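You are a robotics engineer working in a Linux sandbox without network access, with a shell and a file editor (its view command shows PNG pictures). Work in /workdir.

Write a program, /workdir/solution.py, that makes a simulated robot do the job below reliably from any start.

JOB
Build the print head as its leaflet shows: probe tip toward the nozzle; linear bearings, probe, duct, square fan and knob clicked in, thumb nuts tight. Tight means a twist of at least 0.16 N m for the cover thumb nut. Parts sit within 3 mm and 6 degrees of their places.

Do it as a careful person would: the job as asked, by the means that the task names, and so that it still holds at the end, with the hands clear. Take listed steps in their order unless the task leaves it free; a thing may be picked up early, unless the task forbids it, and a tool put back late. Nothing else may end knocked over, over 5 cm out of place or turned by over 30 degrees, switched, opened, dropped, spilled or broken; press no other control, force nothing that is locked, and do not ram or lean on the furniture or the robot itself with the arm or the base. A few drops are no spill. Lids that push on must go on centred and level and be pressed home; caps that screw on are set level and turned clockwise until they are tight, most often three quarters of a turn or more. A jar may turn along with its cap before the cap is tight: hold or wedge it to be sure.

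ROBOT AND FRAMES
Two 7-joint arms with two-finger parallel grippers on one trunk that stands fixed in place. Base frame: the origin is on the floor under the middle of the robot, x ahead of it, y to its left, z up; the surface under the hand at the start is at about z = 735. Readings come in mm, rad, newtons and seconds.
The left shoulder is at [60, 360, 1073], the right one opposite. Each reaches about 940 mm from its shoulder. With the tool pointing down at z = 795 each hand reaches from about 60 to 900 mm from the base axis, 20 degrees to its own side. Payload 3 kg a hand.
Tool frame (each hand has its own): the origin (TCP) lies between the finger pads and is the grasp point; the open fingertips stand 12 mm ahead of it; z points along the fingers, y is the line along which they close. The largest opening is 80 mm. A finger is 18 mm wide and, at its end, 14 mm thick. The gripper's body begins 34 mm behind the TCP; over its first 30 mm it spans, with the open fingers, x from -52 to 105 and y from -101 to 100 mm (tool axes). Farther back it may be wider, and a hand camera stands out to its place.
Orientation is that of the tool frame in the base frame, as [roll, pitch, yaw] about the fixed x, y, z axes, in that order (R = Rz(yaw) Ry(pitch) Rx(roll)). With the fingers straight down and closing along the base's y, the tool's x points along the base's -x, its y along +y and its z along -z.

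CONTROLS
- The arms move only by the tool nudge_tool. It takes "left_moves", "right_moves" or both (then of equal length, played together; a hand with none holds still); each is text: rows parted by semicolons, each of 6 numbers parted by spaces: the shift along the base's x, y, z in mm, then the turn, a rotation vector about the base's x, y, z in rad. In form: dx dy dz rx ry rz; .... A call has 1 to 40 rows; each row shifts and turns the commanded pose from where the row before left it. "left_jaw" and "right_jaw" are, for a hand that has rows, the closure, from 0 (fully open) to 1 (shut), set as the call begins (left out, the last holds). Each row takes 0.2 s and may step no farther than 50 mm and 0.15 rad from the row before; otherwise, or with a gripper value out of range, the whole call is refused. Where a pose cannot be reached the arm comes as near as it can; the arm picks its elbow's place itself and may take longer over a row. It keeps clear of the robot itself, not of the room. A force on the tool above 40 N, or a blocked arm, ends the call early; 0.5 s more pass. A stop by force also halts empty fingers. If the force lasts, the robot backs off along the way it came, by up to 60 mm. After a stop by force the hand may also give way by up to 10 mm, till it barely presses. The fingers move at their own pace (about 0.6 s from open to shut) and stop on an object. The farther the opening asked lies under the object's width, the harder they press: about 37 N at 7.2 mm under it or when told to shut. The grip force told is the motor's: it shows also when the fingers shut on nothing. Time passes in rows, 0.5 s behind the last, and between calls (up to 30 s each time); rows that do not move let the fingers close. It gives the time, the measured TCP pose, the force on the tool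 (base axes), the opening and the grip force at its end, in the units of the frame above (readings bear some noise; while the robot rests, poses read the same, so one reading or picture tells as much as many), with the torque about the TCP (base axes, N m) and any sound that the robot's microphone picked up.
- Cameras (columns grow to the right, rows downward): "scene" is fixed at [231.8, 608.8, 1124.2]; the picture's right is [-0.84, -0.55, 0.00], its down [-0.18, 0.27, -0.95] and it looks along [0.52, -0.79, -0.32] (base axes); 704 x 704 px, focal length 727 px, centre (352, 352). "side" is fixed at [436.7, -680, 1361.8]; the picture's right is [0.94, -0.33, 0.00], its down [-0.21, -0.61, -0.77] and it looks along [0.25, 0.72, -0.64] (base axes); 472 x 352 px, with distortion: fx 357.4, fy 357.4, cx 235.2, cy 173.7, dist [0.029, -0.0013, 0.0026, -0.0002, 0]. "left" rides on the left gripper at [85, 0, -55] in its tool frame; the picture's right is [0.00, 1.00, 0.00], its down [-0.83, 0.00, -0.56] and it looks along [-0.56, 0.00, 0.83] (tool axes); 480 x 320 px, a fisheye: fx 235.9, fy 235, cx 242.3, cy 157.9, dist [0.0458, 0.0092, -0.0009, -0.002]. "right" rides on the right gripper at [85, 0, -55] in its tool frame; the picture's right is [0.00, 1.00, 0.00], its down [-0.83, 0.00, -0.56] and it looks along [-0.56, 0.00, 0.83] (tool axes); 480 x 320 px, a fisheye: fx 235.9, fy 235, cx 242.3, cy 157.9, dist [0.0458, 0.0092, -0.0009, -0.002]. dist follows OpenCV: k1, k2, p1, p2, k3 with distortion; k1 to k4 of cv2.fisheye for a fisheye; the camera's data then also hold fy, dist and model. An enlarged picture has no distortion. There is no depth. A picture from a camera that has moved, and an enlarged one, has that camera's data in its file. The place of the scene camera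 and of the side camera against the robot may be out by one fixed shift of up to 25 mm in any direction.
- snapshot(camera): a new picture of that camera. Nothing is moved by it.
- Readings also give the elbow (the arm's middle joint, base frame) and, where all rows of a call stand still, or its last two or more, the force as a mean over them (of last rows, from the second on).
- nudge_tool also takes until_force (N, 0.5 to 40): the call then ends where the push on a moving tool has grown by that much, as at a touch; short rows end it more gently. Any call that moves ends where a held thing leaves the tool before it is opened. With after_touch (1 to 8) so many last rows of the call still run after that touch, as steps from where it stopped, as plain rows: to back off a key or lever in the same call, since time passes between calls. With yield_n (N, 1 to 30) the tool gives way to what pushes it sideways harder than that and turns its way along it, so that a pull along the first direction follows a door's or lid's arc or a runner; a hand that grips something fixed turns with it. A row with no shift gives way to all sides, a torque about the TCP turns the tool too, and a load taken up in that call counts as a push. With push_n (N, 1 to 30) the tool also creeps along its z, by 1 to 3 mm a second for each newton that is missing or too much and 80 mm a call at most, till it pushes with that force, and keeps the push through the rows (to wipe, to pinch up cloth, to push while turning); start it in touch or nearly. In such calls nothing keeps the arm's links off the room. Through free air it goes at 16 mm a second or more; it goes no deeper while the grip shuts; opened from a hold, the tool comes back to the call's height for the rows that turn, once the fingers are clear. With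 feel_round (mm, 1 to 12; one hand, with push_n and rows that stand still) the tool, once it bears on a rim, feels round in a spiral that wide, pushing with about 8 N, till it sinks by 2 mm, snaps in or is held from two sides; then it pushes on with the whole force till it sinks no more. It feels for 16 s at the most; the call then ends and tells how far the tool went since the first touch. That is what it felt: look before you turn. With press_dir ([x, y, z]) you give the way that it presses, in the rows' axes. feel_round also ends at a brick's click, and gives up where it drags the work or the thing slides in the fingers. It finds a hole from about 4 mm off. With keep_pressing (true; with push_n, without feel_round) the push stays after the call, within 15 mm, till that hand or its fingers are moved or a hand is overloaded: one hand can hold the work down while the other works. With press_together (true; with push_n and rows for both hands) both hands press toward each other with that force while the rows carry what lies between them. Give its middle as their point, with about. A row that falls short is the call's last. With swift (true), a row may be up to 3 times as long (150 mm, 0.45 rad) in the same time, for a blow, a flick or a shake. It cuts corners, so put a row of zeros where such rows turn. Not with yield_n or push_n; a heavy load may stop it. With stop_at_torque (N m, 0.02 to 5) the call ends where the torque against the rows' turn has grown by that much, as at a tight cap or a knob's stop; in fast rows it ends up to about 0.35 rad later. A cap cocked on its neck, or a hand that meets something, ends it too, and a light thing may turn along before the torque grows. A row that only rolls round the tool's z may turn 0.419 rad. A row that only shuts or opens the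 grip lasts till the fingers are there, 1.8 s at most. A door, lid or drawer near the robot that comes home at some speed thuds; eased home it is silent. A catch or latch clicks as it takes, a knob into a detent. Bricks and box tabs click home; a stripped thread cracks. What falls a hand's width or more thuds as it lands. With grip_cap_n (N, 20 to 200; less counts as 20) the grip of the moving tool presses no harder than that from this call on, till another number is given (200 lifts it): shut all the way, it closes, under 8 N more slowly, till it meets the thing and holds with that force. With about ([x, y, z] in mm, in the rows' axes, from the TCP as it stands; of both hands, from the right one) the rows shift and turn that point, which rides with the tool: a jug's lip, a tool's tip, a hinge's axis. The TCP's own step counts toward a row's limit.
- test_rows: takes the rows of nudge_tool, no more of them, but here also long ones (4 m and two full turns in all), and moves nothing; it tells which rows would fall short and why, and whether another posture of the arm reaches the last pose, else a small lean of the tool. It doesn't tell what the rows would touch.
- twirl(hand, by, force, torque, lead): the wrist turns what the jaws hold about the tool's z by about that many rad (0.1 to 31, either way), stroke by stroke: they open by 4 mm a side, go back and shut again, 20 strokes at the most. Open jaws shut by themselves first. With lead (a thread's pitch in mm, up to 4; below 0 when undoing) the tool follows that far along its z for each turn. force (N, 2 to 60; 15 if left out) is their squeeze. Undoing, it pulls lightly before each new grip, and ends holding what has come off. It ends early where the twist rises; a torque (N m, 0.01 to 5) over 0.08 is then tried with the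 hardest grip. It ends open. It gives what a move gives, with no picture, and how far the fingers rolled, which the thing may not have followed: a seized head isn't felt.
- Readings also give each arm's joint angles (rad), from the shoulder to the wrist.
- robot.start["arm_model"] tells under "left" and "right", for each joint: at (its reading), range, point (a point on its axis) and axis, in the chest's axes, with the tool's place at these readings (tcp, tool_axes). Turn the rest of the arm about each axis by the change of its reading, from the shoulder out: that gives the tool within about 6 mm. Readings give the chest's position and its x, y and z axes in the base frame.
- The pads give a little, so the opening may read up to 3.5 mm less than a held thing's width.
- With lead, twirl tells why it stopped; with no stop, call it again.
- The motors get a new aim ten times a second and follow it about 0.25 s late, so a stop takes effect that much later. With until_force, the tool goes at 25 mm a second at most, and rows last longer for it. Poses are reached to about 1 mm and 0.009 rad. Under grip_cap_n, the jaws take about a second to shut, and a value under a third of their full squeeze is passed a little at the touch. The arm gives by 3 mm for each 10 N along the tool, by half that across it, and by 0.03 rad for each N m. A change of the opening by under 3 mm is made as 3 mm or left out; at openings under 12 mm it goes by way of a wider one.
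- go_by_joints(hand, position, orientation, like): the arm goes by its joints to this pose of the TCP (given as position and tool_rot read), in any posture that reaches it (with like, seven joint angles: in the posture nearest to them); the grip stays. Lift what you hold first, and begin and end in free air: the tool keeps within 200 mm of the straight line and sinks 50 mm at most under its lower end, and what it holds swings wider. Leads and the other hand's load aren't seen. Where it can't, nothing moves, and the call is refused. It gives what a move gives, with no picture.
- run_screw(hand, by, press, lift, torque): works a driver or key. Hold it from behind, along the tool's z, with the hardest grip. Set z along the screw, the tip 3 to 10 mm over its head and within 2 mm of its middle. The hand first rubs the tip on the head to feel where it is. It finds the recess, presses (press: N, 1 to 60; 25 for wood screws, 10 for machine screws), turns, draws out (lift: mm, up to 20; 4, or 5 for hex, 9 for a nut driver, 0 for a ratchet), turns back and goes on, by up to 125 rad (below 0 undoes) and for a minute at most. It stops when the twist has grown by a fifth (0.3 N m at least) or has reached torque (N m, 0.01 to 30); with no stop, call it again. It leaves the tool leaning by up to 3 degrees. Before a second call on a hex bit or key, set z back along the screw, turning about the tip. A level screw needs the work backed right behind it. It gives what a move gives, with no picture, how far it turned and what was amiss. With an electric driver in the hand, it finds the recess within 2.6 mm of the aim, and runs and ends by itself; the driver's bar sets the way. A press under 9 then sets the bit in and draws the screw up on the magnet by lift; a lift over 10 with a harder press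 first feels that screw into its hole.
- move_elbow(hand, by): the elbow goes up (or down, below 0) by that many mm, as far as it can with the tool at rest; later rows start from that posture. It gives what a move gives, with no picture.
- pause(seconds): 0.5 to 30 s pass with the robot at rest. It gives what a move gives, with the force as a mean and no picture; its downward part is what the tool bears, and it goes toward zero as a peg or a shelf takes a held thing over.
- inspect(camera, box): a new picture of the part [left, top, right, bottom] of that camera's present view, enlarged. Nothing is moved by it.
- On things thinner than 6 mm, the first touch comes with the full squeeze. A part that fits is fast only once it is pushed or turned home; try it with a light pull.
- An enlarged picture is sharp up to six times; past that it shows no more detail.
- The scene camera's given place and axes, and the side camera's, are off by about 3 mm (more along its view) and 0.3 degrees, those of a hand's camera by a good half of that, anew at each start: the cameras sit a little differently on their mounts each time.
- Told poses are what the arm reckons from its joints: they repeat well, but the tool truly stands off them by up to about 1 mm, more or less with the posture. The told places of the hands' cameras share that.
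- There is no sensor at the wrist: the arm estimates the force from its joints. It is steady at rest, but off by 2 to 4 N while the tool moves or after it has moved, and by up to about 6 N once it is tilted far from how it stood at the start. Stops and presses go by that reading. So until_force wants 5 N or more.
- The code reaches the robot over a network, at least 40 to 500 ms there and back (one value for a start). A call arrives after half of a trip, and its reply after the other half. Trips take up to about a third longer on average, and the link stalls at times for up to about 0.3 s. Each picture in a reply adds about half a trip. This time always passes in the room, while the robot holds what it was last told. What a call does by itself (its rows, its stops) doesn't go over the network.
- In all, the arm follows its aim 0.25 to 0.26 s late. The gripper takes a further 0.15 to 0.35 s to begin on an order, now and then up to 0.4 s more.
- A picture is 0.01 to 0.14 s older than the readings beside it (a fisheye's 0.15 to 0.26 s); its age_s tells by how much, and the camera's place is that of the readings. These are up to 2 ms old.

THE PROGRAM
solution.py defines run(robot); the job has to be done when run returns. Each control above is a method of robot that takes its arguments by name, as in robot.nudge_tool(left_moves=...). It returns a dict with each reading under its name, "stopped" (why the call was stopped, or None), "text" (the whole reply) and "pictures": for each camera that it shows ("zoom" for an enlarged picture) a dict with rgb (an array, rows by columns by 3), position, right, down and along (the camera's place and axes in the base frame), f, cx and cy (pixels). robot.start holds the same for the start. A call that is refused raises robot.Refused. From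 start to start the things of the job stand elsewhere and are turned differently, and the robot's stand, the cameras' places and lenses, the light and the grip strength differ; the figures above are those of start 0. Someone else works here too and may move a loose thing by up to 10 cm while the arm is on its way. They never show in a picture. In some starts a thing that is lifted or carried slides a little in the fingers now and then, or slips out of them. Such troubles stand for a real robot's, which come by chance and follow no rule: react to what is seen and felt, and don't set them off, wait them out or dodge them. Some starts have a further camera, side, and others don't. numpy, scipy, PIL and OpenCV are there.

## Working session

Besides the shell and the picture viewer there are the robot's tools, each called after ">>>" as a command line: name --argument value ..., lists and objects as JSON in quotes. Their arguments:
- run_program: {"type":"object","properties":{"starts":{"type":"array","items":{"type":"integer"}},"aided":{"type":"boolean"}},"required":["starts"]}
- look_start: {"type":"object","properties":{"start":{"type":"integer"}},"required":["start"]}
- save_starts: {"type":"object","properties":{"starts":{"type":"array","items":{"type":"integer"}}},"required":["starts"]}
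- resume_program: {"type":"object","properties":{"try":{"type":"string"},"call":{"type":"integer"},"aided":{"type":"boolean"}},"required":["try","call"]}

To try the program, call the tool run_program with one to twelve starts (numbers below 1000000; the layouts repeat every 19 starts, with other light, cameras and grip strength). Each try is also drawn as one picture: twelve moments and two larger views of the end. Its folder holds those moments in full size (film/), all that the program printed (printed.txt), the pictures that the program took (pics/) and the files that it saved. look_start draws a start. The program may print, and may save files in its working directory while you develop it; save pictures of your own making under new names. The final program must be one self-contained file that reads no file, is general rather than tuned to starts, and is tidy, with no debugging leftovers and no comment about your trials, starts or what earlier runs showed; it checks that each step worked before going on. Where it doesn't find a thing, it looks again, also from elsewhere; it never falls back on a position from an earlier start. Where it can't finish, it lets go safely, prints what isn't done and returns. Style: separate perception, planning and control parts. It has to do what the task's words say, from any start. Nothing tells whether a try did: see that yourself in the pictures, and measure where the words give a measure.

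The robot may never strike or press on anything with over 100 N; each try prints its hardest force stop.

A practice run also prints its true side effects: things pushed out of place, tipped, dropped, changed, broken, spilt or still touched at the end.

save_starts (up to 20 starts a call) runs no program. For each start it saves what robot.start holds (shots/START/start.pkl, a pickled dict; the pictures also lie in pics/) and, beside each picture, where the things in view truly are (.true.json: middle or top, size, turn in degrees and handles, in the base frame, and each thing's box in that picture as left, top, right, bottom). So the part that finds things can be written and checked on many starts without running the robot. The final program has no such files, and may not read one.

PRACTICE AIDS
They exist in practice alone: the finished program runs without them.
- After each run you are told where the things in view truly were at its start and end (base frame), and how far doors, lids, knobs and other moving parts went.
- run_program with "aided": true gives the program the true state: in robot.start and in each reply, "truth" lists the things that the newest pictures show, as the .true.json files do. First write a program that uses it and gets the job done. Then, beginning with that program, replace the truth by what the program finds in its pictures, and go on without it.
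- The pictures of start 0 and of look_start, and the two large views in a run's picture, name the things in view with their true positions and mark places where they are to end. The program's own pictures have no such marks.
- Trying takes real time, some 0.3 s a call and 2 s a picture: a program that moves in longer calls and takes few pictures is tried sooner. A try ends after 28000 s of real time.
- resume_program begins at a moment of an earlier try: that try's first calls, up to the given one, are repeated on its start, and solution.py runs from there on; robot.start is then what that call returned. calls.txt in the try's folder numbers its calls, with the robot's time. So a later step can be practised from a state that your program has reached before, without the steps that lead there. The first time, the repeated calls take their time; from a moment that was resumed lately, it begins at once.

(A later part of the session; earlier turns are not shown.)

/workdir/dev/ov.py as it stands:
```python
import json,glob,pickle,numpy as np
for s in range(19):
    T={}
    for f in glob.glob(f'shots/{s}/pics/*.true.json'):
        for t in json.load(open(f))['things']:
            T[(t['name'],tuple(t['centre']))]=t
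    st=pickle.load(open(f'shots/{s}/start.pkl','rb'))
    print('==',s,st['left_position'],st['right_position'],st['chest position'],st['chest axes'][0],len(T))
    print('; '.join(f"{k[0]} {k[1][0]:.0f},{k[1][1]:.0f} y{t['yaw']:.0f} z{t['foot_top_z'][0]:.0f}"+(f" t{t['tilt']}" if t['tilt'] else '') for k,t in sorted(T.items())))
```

```bash
cd /workdir; cat src/10_geometry.py src/20_kit.py
```

```text
"""Builds the spare print head as its leaflet shows.

The file has five parts: geometry, the kit's shapes and seats, perception, planning and control.
Lengths are in mm, angles in rad, forces in N. A pose is a 4 x 4 matrix.
"""
import itertools
from dataclasses import dataclass, field
from functools import cached_property, lru_cache

import cv2
import numpy as np
from scipy.spatial import ConvexHull, cKDTree
from scipy.spatial.transform import Rotation

# =====================================================================================
# Geometry
# =====================================================================================

UP = np.array([0.0, 0.0, 1.0])


def pose(position=(0, 0, 0), turn=(0, 0, 0)):
    """A pose from a position and a rotation vector or matrix."""
    turn = np.asarray(turn, float)
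    T = np.eye(4)
    T[:3, :3] = turn if turn.ndim == 2 else cv2.Rodrigues(turn)[0]
    T[:3, 3] = position
    return T


def level_pose(x=0.0, y=0.0, z=0.0, yaw=0.0):
    return pose((x, y, z), (0, 0, yaw))


def shifted(T, shift):
    return pose(shift) @ T


def inverse(T):
    return pose(-T[:3, :3].T @ T[:3, 3], T[:3, :3].T)


def apply(T, points):
    return np.asarray(points, float) @ T[:3, :3].T + T[:3, 3]


def yaw_of(T):
    return np.arctan2(T[1, 0], T[0, 0])


def tilt_of(T):
    return np.arccos(np.clip(T[2, 2], -1, 1))


def turn_between(A, B):
    """The rotation vector, in the outer frame, that turns pose A into pose B."""
    return Rotation.from_matrix(B[:3, :3] @ A[:3, :3].T).as_rotvec()


def gap_between(A, B):
    return np.linalg.norm(B[:3, 3] - A[:3, 3])


def wrap(angle, period=2 * np.pi):
    return (angle + period / 2) % period - period / 2


def unit(v):
    return v / (np.linalg.norm(v, axis=-1, keepdims=True) + 1e-12)


def circle(radius, x=0.0, y=0.0, sides=32):
    a = np.arange(sides) * 2 * np.pi / sides
    radius *= 2 / (1 + np.cos(np.pi / sides))
    return np.c_[x + radius * np.cos(a), y + radius * np.sin(a)]


def rectangle(width, depth, x=0.0, y=0.0, corner=0.0, steps=5):
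    """A rectangle's outline; its corners are rounded, or with steps=1 cut off."""
    points = []
    for k, (sx, sy) in enumerate(((1, 1), (-1, 1), (-1, -1), (1, -1))):
        for a in (k + np.linspace(0, 1, steps + 1 if corner else 1)) * np.pi / 2:
            points.append((x + sx * (width / 2 - corner) + corner * np.cos(a),
                           y + sy * (depth / 2 - corner) + corner * np.sin(a)))
    return np.array(points)


def lay(outline, level, axis=2):
    """Lays a flat outline into the plane at `level` across the given axis."""
    return np.insert(np.asarray(outline, float), axis, level, axis=1)


def prism(outline, low, high, axis=2):
    return np.r_[lay(outline, low, axis), lay(outline, high, axis)]


def mark(outline, level, axis=2, facing=1):
    """A closed line drawn on a flat face, such as the rim of a hole."""
    line = lay(outline, level, axis)
    return line, np.tile(np.eye(3)[axis] * facing, (len(line), 1))


def band(outline, level, axis):
    """A closed line drawn round a rod."""
    line = lay(outline, level, axis)
    return line, unit(line + np.roll(line, -1, 0) - 2 * line.mean(0))


class Shape:
    """A rigid thing made of coloured convex solids, with lines marked on its faces."""

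    CREASE = np.cos(np.radians(35))

    def __init__(self, solids, marks=(), spacing=0.8):
        self.corners = np.concatenate([points for points, _ in solids])
        self.low, self.high = self.corners.min(0), self.corners.max(0)
        self.middle = (self.low + self.high) / 2
        self.radius = np.linalg.norm(self.corners - self.middle, axis=1).max()
        hulls = [ConvexHull(points) for points, _ in solids]
        self.planes = [np.unique(hull.equations.round(7), axis=0) for hull in hulls]
        self.balls = [(h.points.mean(0), np.linalg.norm(h.points - h.points.mean(0), axis=1).max()) for h in hulls]
        self._sample_edges(hulls, marks, spacing)
        self._sample_faces(hulls, [colour for _, colour in solids], 2.5 * spacing)

    def _sample_edges(self, hulls, marks, spacing):
        segments = [(line, np.roll(line, -1, 0), normals, normals) for line, normals in marks]
        for hull in hulls:
            normals = hull.equations[:, :3]
            face, corner = np.nonzero(hull.neighbors > np.arange(len(normals))[:, None])
            other = hull.neighbors[face, corner]
            bent = np.sum(normals[face] * normals[other], 1) < 0.9999
            face, corner, other = face[bent], corner[bent], other[bent]
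            ends = [hull.points[hull.simplices[face, (corner + k) % 3]] for k in (1, 2)]
            segments.append((*ends, normals[face], normals[other]))
        a, b, one, two = (np.concatenate(column) for column in zip(*segments))
        length = np.linalg.norm(b - a, axis=1)
        count = np.maximum(1, (length / spacing + 0.37).astype(int))
        k = np.repeat(np.arange(len(a)), count)
        share = (np.arange(len(k)) - np.repeat(np.cumsum(count) - count, count) + 0.5) / count[k]
        points = a[k] + (b - a)[k] * share[:, None]
        bare = ~(self.contains(points + 0.2 * one[k] - 0.1 * two[k]) | self.contains(points + 0.2 * two[k] - 0.1 * one[k]))
        k = k[bare]
        self.edge_points, self.edge_tangents = points[bare], unit(b - a)[k]
        self.edge_normals = one[k], two[k]
        agreement = np.sum(one[k] * two[k], 1)
        self.edge_drawn = (agreement < self.CREASE) | (agreement > 0.99999)

    def _sample_faces(self, hulls, colours, spacing):
        triangles = np.concatenate([hull.points[hull.simplices] for hull in hulls])
        normals = np.concatenate([hull.equations[:, :3] for hull in hulls])
        colours = np.repeat(colours, [len(hull.simplices) for hull in hulls])
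        sides = triangles[:, 1:] - triangles[:, :1]
        area = np.cumsum(np.linalg.norm(np.cross(sides[:, 0], sides[:, 1]), axis=1) / 2)
        k = np.searchsorted(area, np.arange(spacing ** 2 / 2, area[-1], spacing ** 2))
        shares = np.outer(np.arange(1, len(k) + 1), (0.7548777, 0.5698403)) % 1
        shares = np.where(shares.sum(1, keepdims=True) > 1, 1 - shares, shares)
        points = triangles[k, 0] + np.einsum('ni,nij->nj', shares, sides[k])
        bare = ~self.contains(points + 0.1 * normals[k])
        self.face_points, self.face_normals, self.face_colours = points[bare], normals[k][bare], colours[k][bare]

    def clearance(self, points):
        """About how far each point is from the shape; below 0 inside it."""
        return np.min([(points @ planes[:, :3].T + planes[:, 3]).max(1) for planes in self.planes], axis=0)

    def contains(self, points):
        return self.clearance(points) < 0

    def hides(self, points, eye, margin=-0.08):
        """Which points the shape, grown by `margin`, hides from the eye."""
        hidden = np.zeros(len(points), bool)
        rays = unit(eye - points)
        for planes, (centre, radius) in zip(self.planes, self.balls):
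            offset = centre - points
            ahead = np.einsum('ij,ij->i', offset, rays)
            reach = radius + 2 * max(margin, 0)
            near = ~hidden & (ahead > -reach) & (np.einsum('ij,ij->i', offset, offset) - ahead ** 2 < reach ** 2)
            if near.any():
                rate = rays[near] @ planes[:, :3].T + 1e-12
                cut = (margin - planes[:, 3] - points[near] @ planes[:, :3].T) / rate
                hidden[near] = np.where(rate < 0, cut, 0).max(1) < np.where(rate > 0, cut, 1e9).min(1)
        return hidden

    def visible_edges(self, eye, most=None):
        """Points on the edges that show from the eye, and the edges' directions."""
        rays = unit(eye - self.edge_points)
        one, two = (np.einsum('ij,ij->i', normals, rays) for normals in self.edge_normals)
        k = np.flatnonzero(((one > 0) != (two > 0)) | (self.edge_drawn & (np.minimum(one, two) > 0.1)))
        k = thin_out(k, most)
        k = k[~self.hides(self.edge_points[k], eye)]
        return self.edge_points[k], self.edge_tangents[k]

    def visible_faces(self, eye, most=None):
        """Points on the faces that show from the eye, and their colours."""
        k = np.flatnonzero(np.einsum('ij,ij->i', self.face_normals, unit(eye - self.face_points)) > 0.3)
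        k = thin_out(k, most)
        k = k[~self.hides(self.face_points[k], eye)]
        return self.face_points[k], self.face_colours[k]


def thin_out(items, most):
    return items if most is None or len(items) <= most else items[np.linspace(0, len(items) - 1, most).astype(int)]


# =====================================================================================
# The kit and the hand: shapes, seats and grips
# =====================================================================================
# Each part's frame has its origin in the plane on which the part lies, with z up.


def post(radius, low, high, x=0.0, y=0.0, sides=24):
    return prism(circle(radius, x, y, sides), low, high)


def peg(radius, low, high, x=0.0, y=0.0, chamfer=0.6):
    return np.r_[post(radius, low, high - chamfer, x, y, 20), lay(circle(radius - chamfer, x, y, 20), high)]


def block(width, depth, low, high, x=0.0, y=0.0, corner=0.0, steps=5):
    return prism(rectangle(width, depth, x, y, corner, steps), low, high)


def rim(radius, level, x=0.0, y=0.0):
    return mark(circle(radius, x, y, 20 if radius < 4 else 40), level)


def wall_pair(gap, length, top, x, y, axis):
    """Two facing walls along the given axis, with a lead-in at the top."""
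    across, along = (x, y) if axis == 1 else (y, x)
    section = ((0, 5.9), (2.7, 5.9), (2.7, top), (1.2, top), (0, top - 1.5))
    return [prism([(across + side * (gap / 2 + u), z) for u, z in section], along - length / 2, along + length / 2, axis)
            for side in (-1, 1)]


def pocket(width, depth, top, x, y):
    return wall_pair(width, depth + 5.4, top, x, y, 1) + wall_pair(depth, width + 0.01, top, x, y, 0)


def square_of(half, x=0.0, y=0.0):
    return [(x + a * half, y + b * half) for a in (-1, 1) for b in (-1, 1)]


def carriage_shape():
    teal = [block(128, 152, 0, 5.9, corner=7.1)]
    teal += pocket(24.6, 15.6, 11.9, -38, 63) + pocket(24.6, 15.6, 11.9, 22, 63) + pocket(43.2, 43.2, 14.9, -8, 22)
    teal += pocket(23, 27, 33, -16, -20) + [block(23, 27, 5.9, 28, -16, -20)]
    teal += wall_pair(12.6, 17.2, 21.9, -51, -36, 1) + [block(12.6, 17.2, 5.9, 13.8, -51, -36)]
    teal += [peg(2, 5.9, 17.4, 14.5, -10.4), peg(2, 5.9, 17.4, 55, -48), peg(2.9, 5.9, 14.2, 21, -66)]
    for x, y in square_of(16, -16, -20):
        teal += [post(2.7, 5.9, 46.5, x, y, 16), peg(1.5, 46.5, 51.5, x, y)]
    teal += [post(5, 5.9, 29.5, x, 22) for x in (-50, 34)]
    studs = [peg(2.4, 29.5, 63.9, x, 22) for x in (-50, 34)]
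    return Shape([(s, 'teal') for s in teal] + [(s, 'metal') for s in studs], spacing=1.2)


def probe_shape():
    outline, end = circle(6, 0, 6), circle(5, 0, 6)
    return Shape([(np.r_[prism(outline, -14, 21, 1), lay(end, 22, 1)], 'metal'),
                  (np.r_[prism(outline, -21, -14, 1), lay(end, -22, 1)], 'orange')], [band(outline, -14, 1)])


def bearing_shape():
    outline = circle(7.5, 0, 7.5)
    marks = [band(outline, x, 0) for x in (-8.8, -7.7, 7.7, 8.8)]
    marks += [mark(circle(6.3, 0, 7.5), 12 * side, 0, side) for side in (-1, 1)]
    return Shape([(np.r_[prism(outline, -11.4, 11.4, 0), prism(circle(6.9, 0, 7.5), -12, 12, 0)], 'metal')], marks)


def duct_shape():
    spout = np.r_[lay(rectangle(16, 15, 0, 7.5), -10.99, 0), lay(rectangle(10.2, 10.4, 2, 17.8), -26.9, 0)]
    return Shape([(block(22, 16, 0, 15, corner=1.5, steps=3), 'purple'), (spout, 'purple')], [rim(4, 15)])


def blower_shape():
    lugs = ((21, -18), (-19.5, 19.6))
    solids = [post(23, 0, 14.7, sides=48), block(19.8, 26.6, 0, 14.8, -13, -13.7)] + [post(5, 0, 14.7, *p) for p in lugs]
    return Shape([(s, 'black') for s in solids], [rim(14.9, 14.7), rim(7, 14.7)] + [rim(3.2, 14.7, *p) for p in lugs])


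def hot_end_shape():
    metal = [block(21.9, 1.6, 0, 15.9, 0, y) for y in np.linspace(-12.2, 12.2, 8)]
    metal += [block(14, 25, 1.5, 14.5), prism(circle(2, 0, 8, 12), -20, -13, 1)]
    nozzle = np.r_[prism(circle(3, 0, 8, 12), -35, -31, 1), [[0, -39, 8]]]
    return Shape([(s, 'metal') for s in metal] + [(block(19.6, 11.9, 1.2, 14.8, 0, -26, 1.5, 3), 'blue'), (nozzle, 'metal')])


def motor_shape():
    solids = [(block(41.8, 41.8, 0, 6, corner=3, steps=1), 'metal'), (block(41.7, 41.7, 6, 18, corner=5, steps=1), 'black'),
              (block(41.8, 41.8, 18, 23.9, corner=3, steps=1), 'metal'), (post(10.7, 23.9, 25.8, sides=32), 'metal'),
              (peg(2.5, 25.8, 57), 'metal')]
    sides = rectangle(41.9, 41.9, corner=4, steps=1)
    return Shape(solids, [rim(1.55, 23.9, *p) for p in square_of(15.5)] + [band(sides, z, 2) for z in (6, 18)])


def body_shape():
    solids = [(block(100, 38, 0, 6.5, corner=5.2), 'orange'), (peg(2.4, 6.5, 17, -17), 'metal')]
    solids += [(post(6, 6.5, 17.6, x), 'orange') for x in (-42, 42)]
    return Shape(solids, [rim(12.3, 6.5), rim(2.8, 17.6, -42), rim(2.8, 17.6, 42)])


def ring_shape(radius, height, colour, rims):
    solid = np.r_[post(radius, 0.6, height - 0.6, sides=32), post(radius - 0.6, 0, height, sides=32)]
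    return Shape([(solid, colour)], [rim(r, height) for r in rims], spacing=0.6)


def cover_shape():
    return Shape([(block(100, 32, 0, 7, corner=5.2), 'white')], [rim(4.05, 7), rim(3.7, 7, -42), rim(3.7, 7, 42)])


def nut_shape():
    return Shape([(post(11.1, 4.6, 12.9, sides=48), 'red'), (post(7, 0, 4.6), 'red')], [rim(4.55, 13), rim(2.8, 13)], 0.6)


def knob_shape():
    cap = np.r_[post(8, 7.2, 9.2, sides=32), lay(circle(7.2), 10)]
    return Shape([(post(11.8, 0.3, 7.2, sides=48), 'yellow'), (cap, 'yellow')], spacing=0.6)


def fan_shape():
    return Shape([(block(41, 41, 0, 10, corner=3.1), 'black')], [rim(17.9, 10), rim(6, 10)] + [rim(2.5, 10, *p) for p in square_of(16)])


@lru_cache(maxsize=None)
def hand_shape(opening):
    """The gripper in its tool frame: fingers, palm, the box on its back and the wrist."""
    solids = []
    for side in (-1, 1):
        def section(width, inner, outer, z):
            return lay(rectangle(width, outer - inner, 0, side * (opening + inner + outer) / 2), z)
        solids += [np.r_[section(12, 0, 14.5, 12), section(18, 0, 14.5, 9), section(18, 0, 15, -6)],
                   np.r_[section(18, 6, 15, -6), section(21, 11, 26.5, -23), section(21, 11, 26.5, -35)]]
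    solids.append(np.concatenate([lay(rectangle(x, y), z) for x, y, z in
                                  ((34, 194, -34), (42, 206, -42), (64, 206, -95), (44, 206, -126))]))
    solids += [block(26, 36, -86, -44, -40), post(65, -260, -100, sides=12)]
    return Shape([(s, 'white') for s in solids], spacing=20)


CARRIAGE = carriage_shape()
HAND_CAMERA = Shape([(block(40, 32, -88, -48, 91), 'black')], spacing=20)
SHAPES = {'probe': probe_shape(), 'bearing': bearing_shape(), 'duct': duct_shape(), 'blower': blower_shape(),
          'hot end': hot_end_shape(), 'motor': motor_shape(), 'extruder body': body_shape(),
          'idler wheel': ring_shape(8, 10, 'metal', (6.15, 4.7, 3.25)), 'drive gear': ring_shape(6.95, 14, 'yellow', (3.3,)),
          'cover': cover_shape(), 'thumb nut': nut_shape(), 'knob': knob_shape(), 'square fan': fan_shape()}
TABLE_Z = 735.0
```

```bash
cd /workdir; cat src/30_view.py src/40_reach.py src/50_arm.py; cat dev/x_survey.py
```

```text
# =====================================================================================
# Perception
# =====================================================================================

# colour: hue, the hue's half width (degrees), least saturation
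HUES = {'teal': (168, 26, 0.3), 'green': (97, 30, 0.4), 'orange': (18, 15, 0.5), 'red': (-3, 15, 0.42),
        'yellow': (47, 17, 0.36), 'purple': (278, 30, 0.3), 'blue': (222, 22, 0.42)}


def ramp(value, low, high):
    return np.clip((value - low) / (high - low), 0, 1).astype(np.float32)


def sample(image, pixels):
    """Reads an image between its pixels; `pixels` has the form rows x columns x 2."""
    return cv2.remap(image, np.ascontiguousarray(pixels, np.float32), None, cv2.INTER_LINEAR)


class View:
    """One picture with its camera. `blockers` are (shape, pose) pairs that may stand in the way."""

    def __init__(self, picture, mount_error=np.eye(4), blockers=()):
        axes = np.array([picture['right'], picture['down'], picture['along']], float).T
        self.told = pose(picture['position'], Rotation.from_matrix(axes).as_matrix())
        self.camera = self.told @ mount_error
        self.focal = np.array([picture['f'], picture.get('fy', picture['f'])], float)
        self.centre = np.array([picture['cx'], picture['cy']], float) - 0.5
        self.fisheye = picture.get('model') == 'fisheye'
        self.radial = np.array(picture.get('dist', ()), float)[:4 if self.fisheye else 2]
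        self.image = cv2.GaussianBlur(np.asarray(picture['rgb'], np.float32), (0, 0), 0.8)
        self.size = np.array(self.image.shape[1::-1])
        self.blockers = list(blockers)
        self._fields = {}

    def _stretch(self, r):
        return 1 + sum(k * r ** (2 * i + 2) for i, k in enumerate(self.radial))

    def to_pixels(self, local):
        """Projects points that are given in the camera's frame."""
        if not len(self.radial):
            return local[..., :2] / np.maximum(local[..., 2:], 1) * self.focal + self.centre
        out = np.linalg.norm(local[..., :2], axis=-1, keepdims=True) + 1e-9
        r = np.arctan2(out, local[..., 2:]) if self.fisheye else out / np.maximum(local[..., 2:], 1)
        return local[..., :2] / out * r * self._stretch(r) * self.focal + self.centre

    def project(self, points):
        return self.to_pixels(apply(inverse(self.camera), points))

    def on_level(self, pixels, z):
        """Where the rays through these pixels meet the level z."""
        flat = (np.asarray(pixels, float) - self.centre) / self.focal
        r = seen = np.linalg.norm(flat, axis=-1, keepdims=True) + 1e-9
        for _ in range(6):
            r = seen / self._stretch(r)
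        angle = r if self.fisheye else np.arctan(r)
        rays = np.concatenate([flat / seen * np.sin(angle), np.cos(angle)], -1) @ self.camera[:3, :3].T
        return self.camera[:3, 3] + rays * (z - self.camera[2, 3]) / np.minimum(rays[..., 2:], -0.05)

    def scale_at(self, point):
        """Pixels per mm at a point."""
        return self.focal[0] / np.linalg.norm(point - self.camera[:3, 3])

    def shows(self, points, border=2.0):
        """Which points are in the picture and behind no blocker."""
        pixels = self.project(points)
        clear = np.all((pixels > border) & (pixels < self.size - 1 - border), axis=1)
        for shape, T in self.blockers:
            back = inverse(T)
            clear[clear] = ~shape.hides(apply(back, points[clear]), apply(back, self.camera[:3, 3]), 0.8)
        return clear

    @cached_property
    def table_colour(self):
        pixels = self.image[::4, ::4].reshape(-1, 3)
        grey = pixels[(np.ptp(pixels, axis=1) < 0.22 * pixels.max(1)) & (pixels.max(1) > 25)]
        return np.median(grey, axis=0) if len(grey) > 100 else np.full(3, 100.0)

    @cached_property
    def noise(self):
        return max(0.15, np.median(np.linalg.norm(self.image[::3, 2:] - self.image[::3, :-2], axis=2)) / 2)

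    @cached_property
    def colours(self):
        """For each colour, how well each pixel has it (0 to 1)."""
        balanced = (self.image / self.table_colour).astype(np.float32)
        hue, saturation, value = cv2.split(cv2.cvtColor(balanced, cv2.COLOR_RGB2HSV))
        lit = ramp(saturation * value, 0.06, 0.14)
        maps = {name: lit * ramp(-np.abs(wrap(hue - middle, 360)), -width - 4, -width + 4) * ramp(saturation, least - 0.08, least + 0.08)
                for name, (middle, width, least) in HUES.items()}
        maps['black'] = ramp(-value, -0.62, -0.48) * (1 - ramp(saturation * value, 0.14, 0.22))
        maps['white'] = ramp(value, 1.05, 1.25) * ramp(-saturation, -0.28, -0.2)
        return maps

    @cached_property
    def _gradients(self):
        dx, dy = (cv2.Sobel(self.image, cv2.CV_32F, *order, scale=1 / 8) for order in ((1, 0), (0, 1)))
        xx, yy, xy = ((a * b).sum(2) for a, b in ((dx, dx), (dy, dy), (dx, dy)))
        return np.dstack([xx - yy, 2 * xy, xx + yy])

    def edge_field(self, blur):
        """The edges' directions (as doubled angles), scaled to 0..1 by how clear they are."""
        blur = round(max(blur, 0.7), 1)
        if blur not in self._fields:
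            tensor = cv2.GaussianBlur(self._gradients, (0, 0), 0.7)
            faint = (2.5 * self.noise) ** 2 + (0.02 * self.table_colour.mean()) ** 2
            self._fields[blur] = cv2.GaussianBlur((tensor[..., :2] / (tensor[..., 2:] + faint)).astype(np.float32), (0, 0), blur)
        return self._fields[blur]

    def edges_of(self, shape, T, most=None, border=2.0):
        """A shape's visible edge points (in its own frame), their pixels and the edges' normals in the picture."""
        points, tangents = shape.visible_edges(apply(inverse(T), self.camera[:3, 3]), most)
        world = apply(T, points)
        pixels = self.project(world)
        along = (self.project(apply(T, points + 0.1 * tangents)) - pixels) / (0.1 * self.scale_at(T[:3, 3]))
        keep = self.shows(world, border) & (np.linalg.norm(along, axis=1) > 0.25)
        return points[keep], pixels[keep], unit(along[keep])[:, ::-1] * (1, -1)

    def faces_of(self, shape, T, most=None):
        """A shape's visible face points (in its own frame), by colour. Bare metal has none of its own."""
        points, colours = shape.visible_faces(apply(inverse(T), self.camera[:3, 3]), most)
        keep = self.shows(apply(T, points)) & (colours != 'metal')
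        return {colour: points[keep & (colours == colour)] for colour in np.unique(colours[keep])}

    def match_edges(self, shape, T, reach):
        """Seeks the picture's edges within `reach` of the shape's.

        Gives the shape's points, the pixels found, the normals (scaled from pixels to mm) and weights.
        """
        scale = self.scale_at(apply(T, shape.middle))
        span = max(3, int(reach * scale))
        points, pixels, normals = self.edges_of(shape, T, 1500, span + 3)
        if not len(points):
            return points, pixels, normals, np.zeros(0)
        steps = np.arange(-span - 1, span + 2)
        lines = pixels[:, None] + normals[:, None] * steps[:, None]
        profile = sum(sample(self.image, lines + k * (normals[:, None, ::-1] * (-1, 1))) for k in (-2, 0, 2)) / 3
        slope = np.linalg.norm(profile[:, 2:] - profile[:, :-2], axis=2) / 2
        before, at, after = slope[:, :-2], slope[:, 1:-1], slope[:, 2:]
        peaks = (at >= before) & (at > after) & (at > 0.6 + 1.5 * self.noise)
        best = np.arange(len(points)), np.argmax(peaks * np.sqrt(at) * np.exp(-(steps[2:-2] / span) ** 2), axis=1)
        offset = steps[2:-2][best[1]] + 0.5 * (before - after)[best] / np.minimum((before - 2 * at + after)[best], -1e-6)
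        ok = peaks[best]
        found = pixels[ok] + normals[ok] * offset[ok, None]
        return points[ok], found, normals[ok] / scale, np.minimum(at[best][ok] / 6, 1)


def likeness(view, shape, T, shifts=np.zeros((1, 3)), slack=0.3):
    """How well a view shows the shape at T, shifted by each of `shifts`: its edges' and its colours' share."""
    middle = apply(T, shape.middle)

    def moved(points):
        world = apply(T, points)
        pixels = view.project(world)
        rates = np.stack([view.project(world + step) - pixels for step in np.eye(3)])
        return (shifts @ rates.reshape(3, -1)).reshape(len(shifts), -1, 2) + pixels

    points, _, normals = view.edges_of(shape, T, 260)
    if len(points) < 12:
        return np.zeros(len(shifts)), np.zeros(len(shifts))
    doubled = np.c_[normals[:, 0] ** 2 - normals[:, 1] ** 2, 2 * normals[:, 0] * normals[:, 1]]
    seen = sample(view.edge_field(slack * view.scale_at(middle)), moved(points))
    edges = seen.reshape(len(shifts), -1) @ doubled.ravel() / len(points)
    faces = [sample(view.colours[colour], moved(points)) for colour, points in view.faces_of(shape, T, 120).items()]
    return edges, np.concatenate(faces, axis=1).mean(1) if faces else np.ones(len(shifts))


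def score(view, shape, T):
    edges, colour = likeness(view, shape, T)
    return float(edges[0] * colour[0])


def search(view, shape, poses, shifts, slack, count=1):
    """Tries each pose with each shift; gives the best few that are unlike each other."""
    ranked = []
    for T in poses:
        edges, colour = likeness(view, shape, T, shifts, slack)
        merit = (edges + 0.15) * colour
        ranked.append((merit.max(), shifted(T, shifts[merit.argmax()])))
    best = []
    for _, T in sorted(ranked, key=lambda item: -item[0]):
        if len(best) < count and all(np.linalg.norm(turn_between(T, B)) > 0.25 or gap_between(T, B) > 4 for B in best):
            best.append(T)
    return best


def shift_grid(reach, step, axes=np.eye(3)[:2]):
    line = np.arange(-round(reach / step), round(reach / step) + 1) * step
    return np.array([(a, b) for a in line for b in line if np.hypot(a, b) <= reach + step / 2]) @ axes


def adjust(views, shape, place, spread, reaches):
    """Robust least squares on edges.

    place(x) gives the shape's pose for each view, and `spread` how far each unknown is expected to be from 0.
    """
    x = np.zeros(len(spread))
    spread = np.asarray(spread, float)
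    for reach in reaches:
        matches = [view.match_edges(shape, T, reach) for view, T in zip(views, place(x * spread))]
        trust = np.concatenate([weights * 40 / max(len(weights), 80) for *_, weights in matches]) / 0.07 ** 2

        def misfit(x):
            return np.concatenate([np.sum((view.project(apply(T, points)) - pixels) * normals, 1)
                                   for view, T, (points, pixels, normals, _) in zip(views, place(x * spread), matches)])

        start = misfit(x)
        slopes = np.array([(misfit(x + 1e-3 * e) - start) / 1e-3 for e in np.eye(len(x))]).T
        step = np.zeros(len(x))
        for _ in range(5):
            weights = trust / (1 + ((start + slopes @ step) / (0.35 * reach)) ** 2) ** 2
            step = -np.linalg.solve(slopes.T @ (slopes * weights[:, None]) + np.eye(len(x)), slopes.T @ (weights * start) + x)
        x = x + step
    return x * spread


def refine(views, shape, T, spread, frame=None, reaches=(2.0, 1.4, 1.0, 0.7, 0.5)):
    """Fits a pose to the edges. `spread` is for three shifts and three turns in `frame` (level at T if left out)."""
    frame = pose(T[:3, 3]) if frame is None else frame
    local = inverse(frame) @ T

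    def place(x):
        return [frame @ pose(x[:3], x[3:]) @ local] * len(views)

    return place(adjust(views, shape, place, spread, reaches))[0]


def calibrate(views, carriage):
    """How a hand camera truly sits against its told place, and the carriage's pose, from views of the carriage."""
    def parts(x):
        return carriage @ level_pose(*x[:4]), pose(x[4:7], x[7:10]), x[10:].reshape(-1, 3)

    def place(x):
        T, error, sags = parts(x)
        return [view.camera @ inverse(shifted(view.told, sag) @ error) @ T for view, sag in zip(views, sags)]

    spread = [5, 5, 0.7, 0.05, 2, 2, 4, 0.005, 0.005, 0.005] + [0.2] * 3 * len(views)
    T, error, _ = parts(adjust(views, CARRIAGE, place, spread, (6, 5, 4, 3, 2, 1.4, 1.0, 0.7, 0.7)))
    return error, T


# =====================================================================================
# Planning
# =====================================================================================

DOWN = np.diag([-1.0, 1.0, -1.0])
WRIST_BACK, WRIST_ASIDE = 207.0, 88.0   # from the TCP to the wrist's centre
WRIST_NEAR, WRIST_FAR = 225.0, 708.0    # how far that centre may be from the shoulder
ROLL_LOW, ROLL_HIGH = -3.55, 1.98       # the last joint's range


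def tool_pose(point, heading=0.0, lean=0.0):
    """The tool pointing down. At heading 0 the camera is on the robot's side; a lean above 0 raises the camera."""
    return pose(point, (0, 0, heading)) @ pose(turn=DOWN) @ pose(turn=(0, lean, 0))


class Reach:
    """What one arm can reach, reckoned with the elbow up."""

    def __init__(self, shoulder):
        self.shoulder = shoulder

    def bearing(self, point):
        return np.arctan2(*(point - self.shoulder)[1::-1])

    def split(self, T):
        """A tool pose's heading, counted the way that the wrist can turn, and its lean as a rotation vector."""
        axis = -T[:3, 2]
        lean = unit(np.cross(UP, axis)) * np.arccos(np.clip(axis[2], -1, 1))
        heading = yaw_of(pose(turn=-lean) @ T @ pose(turn=DOWN))
        middle = self.bearing(T[:3, 3]) + (ROLL_LOW + ROLL_HIGH) / 2
        return middle + wrap(heading - middle), lean

    def margin(self, T):
        """How far a tool pose is within reach, in mm; the roll counts 100 mm a radian."""
        out = T[:3, :3].T @ (T[:3, 3] - WRIST_BACK * T[:3, 2] - self.shoulder)
        distance = np.hypot(np.hypot(out[0], out[1]) - WRIST_ASIDE, out[2])
        roll = wrap(np.arctan2(-out[1], -out[0]) - (ROLL_LOW + ROLL_HIGH) / 2)
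        return min(distance - WRIST_NEAR, WRIST_FAR - distance, 100 * ((ROLL_HIGH - ROLL_LOW) / 2 - abs(roll)))

    def path(self, A, B, step=45.0, turn=0.14):
        """Poses from A to B, the last being B."""
        (heading_a, lean_a), (heading_b, lean_b) = self.split(A), self.split(B)
        swing = 1.05 * np.hypot(heading_b - heading_a, np.linalg.norm(lean_b - lean_a)) + 0.3 * np.linalg.norm(lean_b - lean_a)
        count = int(max(1, np.ceil(gap_between(A, B) / step), np.ceil(swing / turn)))
        return [pose(A[:3, 3] + s * (B - A)[:3, 3], lean_a + s * (lean_b - lean_a))
                @ tool_pose((0, 0, 0), heading_a + s * (heading_b - heading_a)) for s in np.arange(1, count + 1) / count]

    def vantage(self, mount, target, distance, slant=0.3, swing=0.0):
        """A tool pose from which the camera looks at the target.

        As far as the reach allows, it looks `slant` off straight down, from `swing` off the shoulder's side.
        """
        squint = np.arctan2(-mount[0, 2], mount[2, 2])
        options = []
        for more_slant, more_swing, aside in itertools.product(np.arange(-0.6, 0.61, 0.1), np.arange(-1.5, 1.51, 0.3), (0.0, 0.25)):
            T = tool_pose((0, 0, 0), self.bearing(target) + swing + more_swing, squint - aside - slant - more_slant)
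            camera = T @ mount @ pose(turn=(aside, 0, 0))
            T = shifted(T, target - apply(camera, (0, 0, distance)))
            lacking = max(0.0, 20 - self.margin(T)) + max(0.0, TABLE_Z + 100 - T[2, 3])
            options.append((lacking + abs(more_slant) + 0.3 * abs(more_swing) + 0.5 * aside, T))
        return min(options, key=lambda option: option[0])[1]


# =====================================================================================
# Control
# =====================================================================================

FULL_OPENING = 80.0


class Trouble(Exception):
    """A step did not go as it should."""


def as_rows(start, poses):
    steps = [np.r_[(B - A)[:3, 3], turn_between(A, B)] for A, B in zip([start] + poses, poses)]
    return [' '.join(f'{value:.5f}' for value in step) for step in steps]


class Arm:
    """One arm with its gripper and camera."""

    def __init__(self, robot, side):
        self.robot, self.side = robot, side
        start = robot.start
        chest = pose(start['chest position'], np.array(start['chest axes']).T)
        self.reach = Reach(apply(chest, start['arm_model'][side]['point'][0]))
        self.read(start)
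        self.lens = View(start['pictures'][side])
        self.mount = inverse(self.tool) @ self.lens.told
        self.mount_error = np.eye(4)
        outward = np.sign(self.reach.shoulder[1])
        self.rest = tool_pose(self.reach.shoulder + (290, 210 * outward, -30), 0.6 * outward - 0.5)

    def read(self, reply):
        self.reply = reply
        turn = Rotation.from_euler('xyz', reply[f'{self.side}_tool_rot']).as_matrix()
        self.tool = pose(reply[f'{self.side}_position'], turn)
        self.force = np.array(reply[f'{self.side}_force'], float)
        self.opening = reply[f'{self.side}_grip_width']
        return reply

    def nudge(self, rows, opening=None, **options):
        if opening is not None:
            options[f'{self.side}_jaw'] = float(np.clip(1 - opening / FULL_OPENING, 0, 1))
        return self.read(self.robot.nudge_tool(**{f'{self.side}_moves': '; '.join(rows)}, **options))

    def stand(self, rows=1, **options):
        return self.nudge(['0 0 0 0 0 0'] * rows, **options)

    def route(self, goals, step=45.0, turn=0.14):
        return [T for A, B in zip([self.tool, *goals], goals) for T in self.reach.path(A, B, step, turn)]

    def can_go(self, *goals):
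        rows = as_rows(self.tool, self.route(goals, 200.0, 0.8))
        try:
            return 'would fall short' not in self.robot.test_rows(**{f'{self.side}_moves': '; '.join(rows[:40])})['text']
        except self.robot.Refused:
            return False

    def go(self, *goals, step=45.0, opening=None):
        """Moves through free air by way of the goals."""
        poses = self.route(goals, step)
        for first in range(0, len(poses), 40):
            reply = self.nudge(as_rows(self.tool if not first else poses[first - 1], poses[first:first + 40]), opening)
            if reply['stopped']:
                raise Trouble(f"the {self.side} hand was stopped: {reply['stopped']}")
        if gap_between(self.tool, goals[-1]) > 12 or np.linalg.norm(turn_between(self.tool, goals[-1])) > 0.1:
            raise Trouble(f'the {self.side} hand fell short')

    def settle(self, goal, within=0.25, tries=4):
        """Works off what a move has left over."""
        for _ in range(tries):
            miss = (goal - self.tool)[:3, 3]
            if np.hypot(miss[0], miss[1]) < within and abs(miss[2]) < 0.6 and np.linalg.norm(turn_between(self.tool, goal)) < 0.008:
                break
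            self.go(goal)

    def look(self, point, radius, blockers=()):
        """An enlarged picture of what lies within `radius` of a point."""
        local = apply(inverse(self.tool @ self.mount), point)
        size = self.lens.size
        half = min(max(radius * self.lens.focal[0] / np.linalg.norm(local), size[0] / 12), size[1] / 2)
        middle = np.clip(self.lens.to_pixels(local), half, size - half)
        box = [int(round(v)) for v in (*(middle - half), *(middle + half))]
        picture = self.robot.inspect(camera=self.side, box=box)['pictures']['zoom']
        return View(picture, self.mount_error, [(hand_shape(round(self.opening)), self.tool), *blockers])


import pickle,time
def run(robot):
    t0=time.time()
    arms={s:Arm(robot,s) for s in ('left','right')}
    truth=robot.start['truth']; c=np.array(truth[0]['centre']); c[2]=735
    D={'truth':truth,'tiles':[],'cal':{'left':[],'right':[]},'start':robot.start}
    real=robot.inspect; last={}
    def shot(a,p,r):
        class W:
            def inspect(s,**k):
                o=real(**k); last['p']=o['pictures']['zoom']; last['t']=o.get('truth'); return o
        a.robot=W(); a.look(p,r); a.robot=robot
        return dict(pic=last['p'],tool=a.tool,side=a.side,target=p,truth=last['t'],opening=a.opening)
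    arms['right'].go(arms['right'].rest)
    for s,ys in (('left',(70,270)),('right',(-130,-330))):
        a=arms[s]
        try:
            for slant,swing in ((0.1,0),(0.65,1.0),(0.7,-0.5),(0.5,-2.0)):
                T=a.reach.vantage(a.mount,c+[0,0,15],270,slant,swing); a.go(T); D['cal'][s].append(shot(a,c+[0,0,15],105))
            for k,y in enumerate(ys):
                for x in (-210,-40,130)[::1 if k else -1]:
                    p=c+[x,y,0]; T=a.reach.vantage(a.mount,p,370,0.4); a.go(T); D['tiles'].append(shot(a,p,130))
        except Trouble as e: print('TROUBLE',e,a.reply['text'])
        a.go(a.rest)
    pickle.dump(D,open('survey.pkl','wb')); print('real',time.time()-t0)
```

```bash
cd /workdir; python3 dev/ov.py | head -60; ls pics
```

```text
== 0 [472.6, 221.4, 1081.7] [472.3, -233.5, 1057.4] [0.0, 0.1, 1073.1] [1.0, 0.0004, 0.0] 16
air duct 623,-67 y-85 z735; bed probe 614,-318 y33 z735; cover thumb nut 647,243 y88 z735; cover thumb nut 651,-151 y43 z735; drive gear 651,78 y97 z735; extruder body 540,48 y159 z735; extruder cover 802,244 y32 z735; extruder motor 667,136 y-132 z735; feed knob 732,81 y45 z735; head carriage 772,-65 y-89 z735; hot end 536,-344 y-14 z735; idler wheel 573,120 y176 z735; linear bearing 501,-62 y-1 z735; linear bearing 625,-2 y-132 z735; round blower 720,-280 y45 z735; square fan 716,-190 y3 z735
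== 1 [551.8, 237.3, 1016.8] [488.3, -176.1, 1053.8] [-0.1, 0.0, 1073.0] [1.0, 0.0004, 0.0] 16
air duct 624,-124 y-65 z735; bed probe 570,-300 y-56 z735; cover thumb nut 436,-54 y-180 z735; cover thumb nut 528,-123 y-118 z735; drive gear 675,-88 y-151 z735; extruder body 725,222 y79 z735; extruder cover 444,239 y77 z735; extruder motor 562,244 y95 z735; feed knob 619,186 y-78 z735; head carriage 554,3 y-166 z735; hot end 683,86 y16 z735; idler wheel 401,45 y-19 z735; linear bearing 591,125 y124 z735; linear bearing 741,3 y92 z735; round blower 636,-209 y-4 z735; square fan 737,-208 y-74 z735
== 2 [406.0, 59.0, 1070.2] [517.1, -342.6, 996.6] [0.1, -0.0, 1073.1] [1.0, 0.0004, 0.0] 16
air duct 544,-256 y-65 z735; bed probe 630,-282 y-83 z735; cover thumb nut 430,-48 y96 z735; cover thumb nut 568,10 y116 z735; drive gear 416,71 y-76 z735; extruder body 601,177 y67 z735; extruder cover 442,149 y80 z735; extruder motor 720,-14 y89 z735; feed knob 487,-50 y-3 z735; head carriage 598,-91 y-89 z735; hot end 629,-227 y47 z735; idler wheel 504,12 y134 z735; linear bearing 397,-392 y20 z735; linear bearing 397,-183 y70 z734 t76; round blower 588,-426 y-90 z735; square fan 743,-259 y139 z735
== 3 [589.9, 254.8, 1007.0] [569.3, -295.3, 1049.3] [0.0, 0.0, 1072.8] [1.0, 0.0004, 0.0] 16
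air duct 488,-207 y-70 z735; bed probe 511,-343 y-164 z735; cover thumb nut 369,-69 y-125 z735; cover thumb nut 391,206 y53 z735; drive gear 461,212 y27 z735; extruder body 643,238 y-82 z735; extruder cover 527,197 y119 z735; extruder motor 706,107 y159 z735; feed knob 396,-123 y-140 z735; head carriage 512,-9 y-9 z735; hot end 676,18 y-3 z735; idler wheel 550,-150 y-160 z735; linear bearing 387,63 y145 z735; linear bearing 627,-106 y-108 z735; round blower 611,-307 y-21 z735; square fan 696,-165 y27 z735
== 4 [579.6, 193.8, 1009.0] [579.2, -221.4, 995.1] [-0.2, -0.1, 1073.1] [1.0, 0.0, 0.0] 16
air duct 444,-146 y-62 z735; bed probe 341,-84 y-109 z735; cover thumb nut 603,77 y120 z735; cover thumb nut 607,188 y125 z735; drive gear 561,123 y178 z735; extruder body 516,261 y164 z735; extruder cover 378,221 y-46 z735; extruder motor 507,171 y69 z735; feed knob 362,-314 y47 z735; head carriage 484,-4 y-93 z735; hot end 622,-9 y104 z735; idler wheel 354,19 y5 z735; linear bearing 298,-254 y-5 z735; linear bearing 303,30 y-54 z735; round blower 583,-195 y97 z735; square fan 504,-288 y157 z735
== 5 [509.0, 170.1, 1032.9] [553.6, -214.0, 1061.2] [0.0, -0.1, 1072.9] [1.0, 0.0004, 0.0] 16
air duct 501,-114 y-70 z735; bed probe 507,-196 y-177 z735; cover thumb nut 388,160 y94 z735; cover thumb nut 395,36 y-117 z735; drive gear 367,-10 y65 z735; extruder body 535,238 y107 z735; extruder cover 412,294 y-60 z735; extruder motor 629,269 y138 z735; feed knob 347,132 y97 z735; head carriage 542,83 y-99 z735; hot end 507,-46 y53 z735; idler wheel 641,-26 y-12 z735; linear bearing 335,-60 y-25 z735; linear bearing 634,-142 y70 z735; round blower 615,-79 y-83 z735; square fan 560,-235 y172 z735
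== 6 [467.0, 233.2, 1046.7] [566.9, -291.7, 985.8] [-0.0, -0.1, 1072.9] [1.0, 0.0, 0.0] 16
air duct 460,-72 y-89 z735; bed probe 675,-294 y-29 z735; cover thumb nut 455,192 y-27 z735; cover thumb nut 589,296 y49 z735; drive gear 387,139 y-90 z735; extruder body 502,293 y95 z735; extruder cover 632,158 y-28 z735; extruder motor 401,284 y152 z735; feed knob 359,63 y175 z735; head carriage 596,-30 y108 z735; hot end 752,-239 y37 z735; idler wheel 434,78 y5 z735; linear bearing 456,130 y24 z735; linear bearing 536,85 y81 z735; round blower 383,-22 y-102 z735; square fan 500,-246 y-70 z735
== 7 [510.0, 80.7, 987.3] [466.0, -378.3, 1011.4] [-0.2, -0.0, 1073.0] [1.0, 0.0, 0.0] 16
air duct 334,-147 y-111 z735; bed probe 304,-56 y1 z735; cover thumb nut 346,105 y-29 z735; cover thumb nut 601,-53 y171 z735; drive gear 654,-25 y-126 z735; extruder body 700,138 y-121 z735; extruder cover 423,143 y-48 z735; extruder motor 641,35 y63 z735; feed knob 476,-142 y-179 z735; head carriage 479,-29 y5 z735; hot end 447,-417 y6 z735; idler wheel 596,-259 y-28 z735; linear bearing 282,-345 y88 z735; linear bearing 432,-361 y177 z735; round blower 441,-291 y-79 z735; square fan 513,-217 y-54 z735
== 8 [597.6, 187.3, 1029.3] [584.5, -280.9, 1018.3] [-0.2, 0.1, 1072.9] [1.0, 0.0004, 0.0] 16
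air duct 476,-186 y-88 z735; bed probe 285,-154 y125 z735; cover thumb nut 382,-79 y166 z735; cover thumb nut 448,268 y119 z735; drive gear 377,263 y9 z735; extruder body 530,231 y-141 z735; extruder cover 332,-5 y-38 z735; extruder motor 667,165 y-27 z735; feed knob 298,-215 y-56 z735; head carriage 492,32 y6 z735; hot end 575,-181 y-165 z735; idler wheel 411,171 y147 z735; linear bearing 474,-346 y147 z735; linear bearing 676,-121 y143 z735; round blower 550,-296 y45 z735; square fan 389,-324 y-143 z735
== 9 [621.2, 16.2, 992.2] [423.1, -340.7, 1003.1] [-0.0, -0.2, 1072.9] [1.0, 0.0004, 0.0] 16
air duct 431,-178 y-101 z735; bed probe 497,-256 y70 z735; cover thumb nut 380,74 y-1 z735; cover thumb nut 460,-339 y-127 z735; drive gear 477,113 y-135 z735; extruder body 603,153 y6 z735; extruder cover 398,189 y-121 z735; extruder motor 644,-148 y-85 z735; feed knob 327,145 y-30 z735; head carriage 530,-11 y-66 z735; hot end 496,-177 y18 z735; idler wheel 483,165 y-141 z735; linear bearing 298,-92 y50 z735; linear bearing 392,-395 y-106 z735; round blower 526,-320 y64 z735; square fan 585,-222 y178 z735
== 10 [553.1, 71.5, 976.6] [523.6, -431.8, 1073.2] [-0.1, 0.2, 1073.0] [1.0, 0.0004, 0.0] 16
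air duct 470,-238 y-82 z735; bed probe 356,-197 y-54 z735; cover thumb nut 378,139 y141 z735; cover thumb nut 451,162 y138 z735; drive gear 387,-77 y-4 z735; extruder body 415,64 y-20 z735; extruder cover 600,56 y-165 z735; extruder motor 593,-244 y-173 z735; feed knob 665,-123 y81 z735; head carriage 521,-99 y-93 z735; hot end 489,-355 y-166 z735; idler wheel 674,-8 y165 z735; linear bearing 355,-110 y-97 z735; linear bearing 554,-434 y-16 z735; round blower 415,-419 y-69 z735; square fan 675,-297 y151 z735
== 11 [534.0, 369.5, 977.4] [521.8, -80.9, 1021.2] [0.1, 0.0, 1073.0] [1.0, 0.0, 0.0] 16
air duct 494,3 y-98 z735; bed probe 434,47 y31 z735; cover thumb nut 361,195 y147 z735; cover thumb nut 444,117 y26 z735; drive gear 376,311 y-165 z735; extruder body 559,268 y-100 z735; extruder cover 461,268 y172 z735; extruder motor 451,347 y-152 z735; feed knob 418,205 y37 z735; head carriage 605,83 y-1 z735; hot end 511,-93 y179 z735; idler wheel 653,258 y-170 z735; linear bearing 339,265 y-164 z735; linear bearing 369,11 y-121 z735; round blower 370,110 y-166 z735; square fan 443,-197 y5 z735
== 12 [529.8, 161.5, 1060.2] [629.9, -294.2, 992.8] [0.1, -0.1, 1073.0] [1.0, 0.0004, 0.0] 16
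air duct 531,-143 y-126 z735; bed probe 435,-283 y0 z735; cover thumb nut 468,136 y12 z735; cover thumb nut 488,48 y-114 z735; drive gear 481,196 y107 z735; extruder body 617,229 y42 z735; extruder cover 453,267 y139 z735; extruder motor 736,175 y72 z735; feed knob 561,113 y35 z735; head carriage 600,11 y-91 z735; hot end 593,-157 y134 z735; idler wheel 406,39 y-50 z735; linear bearing 652,-279 y-4 z735; linear bearing 667,-160 y-144 z735; round blower 571,-255 y144 z735; square fan 741,-46 y173 z735
== 13 [546.5, 208.8, 1061.1] [485.6, -212.5, 994.9] [-0.0, -0.0, 1073.0] [1.0, 0.0, 0.0] 16
air duct 632,-157 y-68 z735; bed probe 648,-332 y-137 z735; cover thumb nut 559,71 y-149 z735; cover thumb nut 619,110 y-48 z735; drive gear 599,287 y95 z735; extruder body 822,227 y171 z735; extruder cover 541,167 y-170 z735; extruder motor 657,243 y-165 z735; feed knob 485,97 y-116 z735; head carriage 779,-14 y-126 z735; hot end 711,142 y165 z735; idler wheel 557,295 y-87 z735; linear bearing 560,-79 y-100 z735; linear bearing 693,-297 y77 z735; round blower 674,-235 y-24 z735; square fan 633,-51 y-117 z735
== 14 [608.9, 233.0, 993.1] [543.5, -316.0, 1060.2] [-0.2, 0.1, 1073.0] [1.0, 0.0, 0.0] 16
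air duct 424,-28 y-126 z735; bed probe 683,-270 y-43 z735; cover thumb nut 435,-142 y-179 z735; cover thumb nut 532,123 y-81 z735; drive gear 347,142 y32 z735; extruder body 621,179 y11 z735; extruder cover 377,248 y119 z735; extruder motor 515,274 y-41 z735; feed knob 494,-128 y-161 z735; head carriage 553,-1 y85 z735; hot end 641,-149 y-20 z735; idler wheel 480,154 y11 z735; linear bearing 402,26 y-70 z735; linear bearing 497,-172 y16 z735; round blower 563,-296 y146 z735; square fan 414,97 y-163 z735
== 15 [596.0, 134.0, 999.3] [509.5, -382.2, 1048.8] [-0.2, 0.3, 1072.9] [1.0, 0.0004, 0.0] 16
air duct 466,-162 y-89 z735; bed probe 525,-100 y-127 z735; cover thumb nut 355,142 y-33 z735; cover thumb nut 384,54 y63 z735; drive gear 372,5 y87 z735; extruder body 564,188 y170 z735; extruder cover 369,228 y8 z735; extruder motor 466,241 y-61 z735; feed knob 703,24 y-157 z735; head carriage 521,14 y-87 z735; hot end 548,-202 y-22 z735; idler wheel 405,116 y-88 z735; linear bearing 381,-304 y100 z735; linear bearing 523,132 y18 z735; round blower 575,-316 y136 z735; square fan 614,-198 y-112 z735
== 16 [578.2, 353.9, 1016.4] [644.2, -128.9, 978.0] [0.0, 0.0, 1073.1] [1.0, 0.0, 0.0] 16
air duct 475,-95 y-119 z735; bed probe 477,-225 y-173 z735; cover thumb nut 380,93 y-159 z735; cover thumb nut 398,148 y112 z735; drive gear 371,233 y88 z735; extruder body 609,273 y59 z735; extruder cover 479,299 y-124 z735; extruder motor 672,74 y18 z735; feed knob 503,201 y-4 z735; head carriage 527,85 y-101 z735; hot end 619,-58 y-49 z735; idler wheel 385,326 y3 z735; linear bearing 416,192 y-75 z735; linear bearing 522,-106 y58 z735; round blower 570,-247 y-70 z735; square fan 630,-163 y-151 z735
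== 17 [478.0, 214.0, 1053.2] [527.3, -189.5, 1033.2] [0.2, 0.1, 1072.9] [1.0, 0.0, 0.0] 16
air duct 464,-109 y-99 z735; bed probe 338,-185 y-63 z735; cover thumb nut 399,128 y99 z735; cover thumb nut 680,8 y-173 z735; drive gear 604,117 y90 z735; extruder body 614,207 y-76 z735; extruder cover 398,240 y103 z735; extruder motor 395,-52 y-25 z735; feed knob 462,-302 y-1 z735; head carriage 531,10 y-106 z735; hot end 700,67 y72 z735; idler wheel 621,-181 y31 z735; linear bearing 454,125 y56 z735; linear bearing 574,-248 y36 z735; round blower 539,-168 y-116 z735; square fan 524,-330 y-59 z735
== 18 [538.0, 302.5, 1020.7] [507.7, -175.9, 980.4] [0.0, -0.2, 1073.1] [1.0, 0.0004, 0.0] 16
air duct 539,-41 y-98 z735; bed probe 594,-111 y-11 z735; cover thumb nut 475,86 y116 z735; cover thumb nut 516,277 y13 z735; drive gear 501,-22 y-118 z735; extruder body 455,172 y50 z735; extruder cover 358,131 y113 z735; extruder motor 388,284 y46 z735; feed knob 491,-79 y-122 z735; head carriage 626,69 y93 z735; hot end 687,233 y-66 z735; idler wheel 348,209 y65 z735; linear bearing 629,-202 y-92 z735; linear bearing 644,-155 y-103 z735; round blower 746,-170 y62 z735; square fan 442,-13 y90 z735
car.png
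leaf.png
m1.png
o1.png
o2.png
ov_scene.png
ov_side.png
p1.png
p2.png
```

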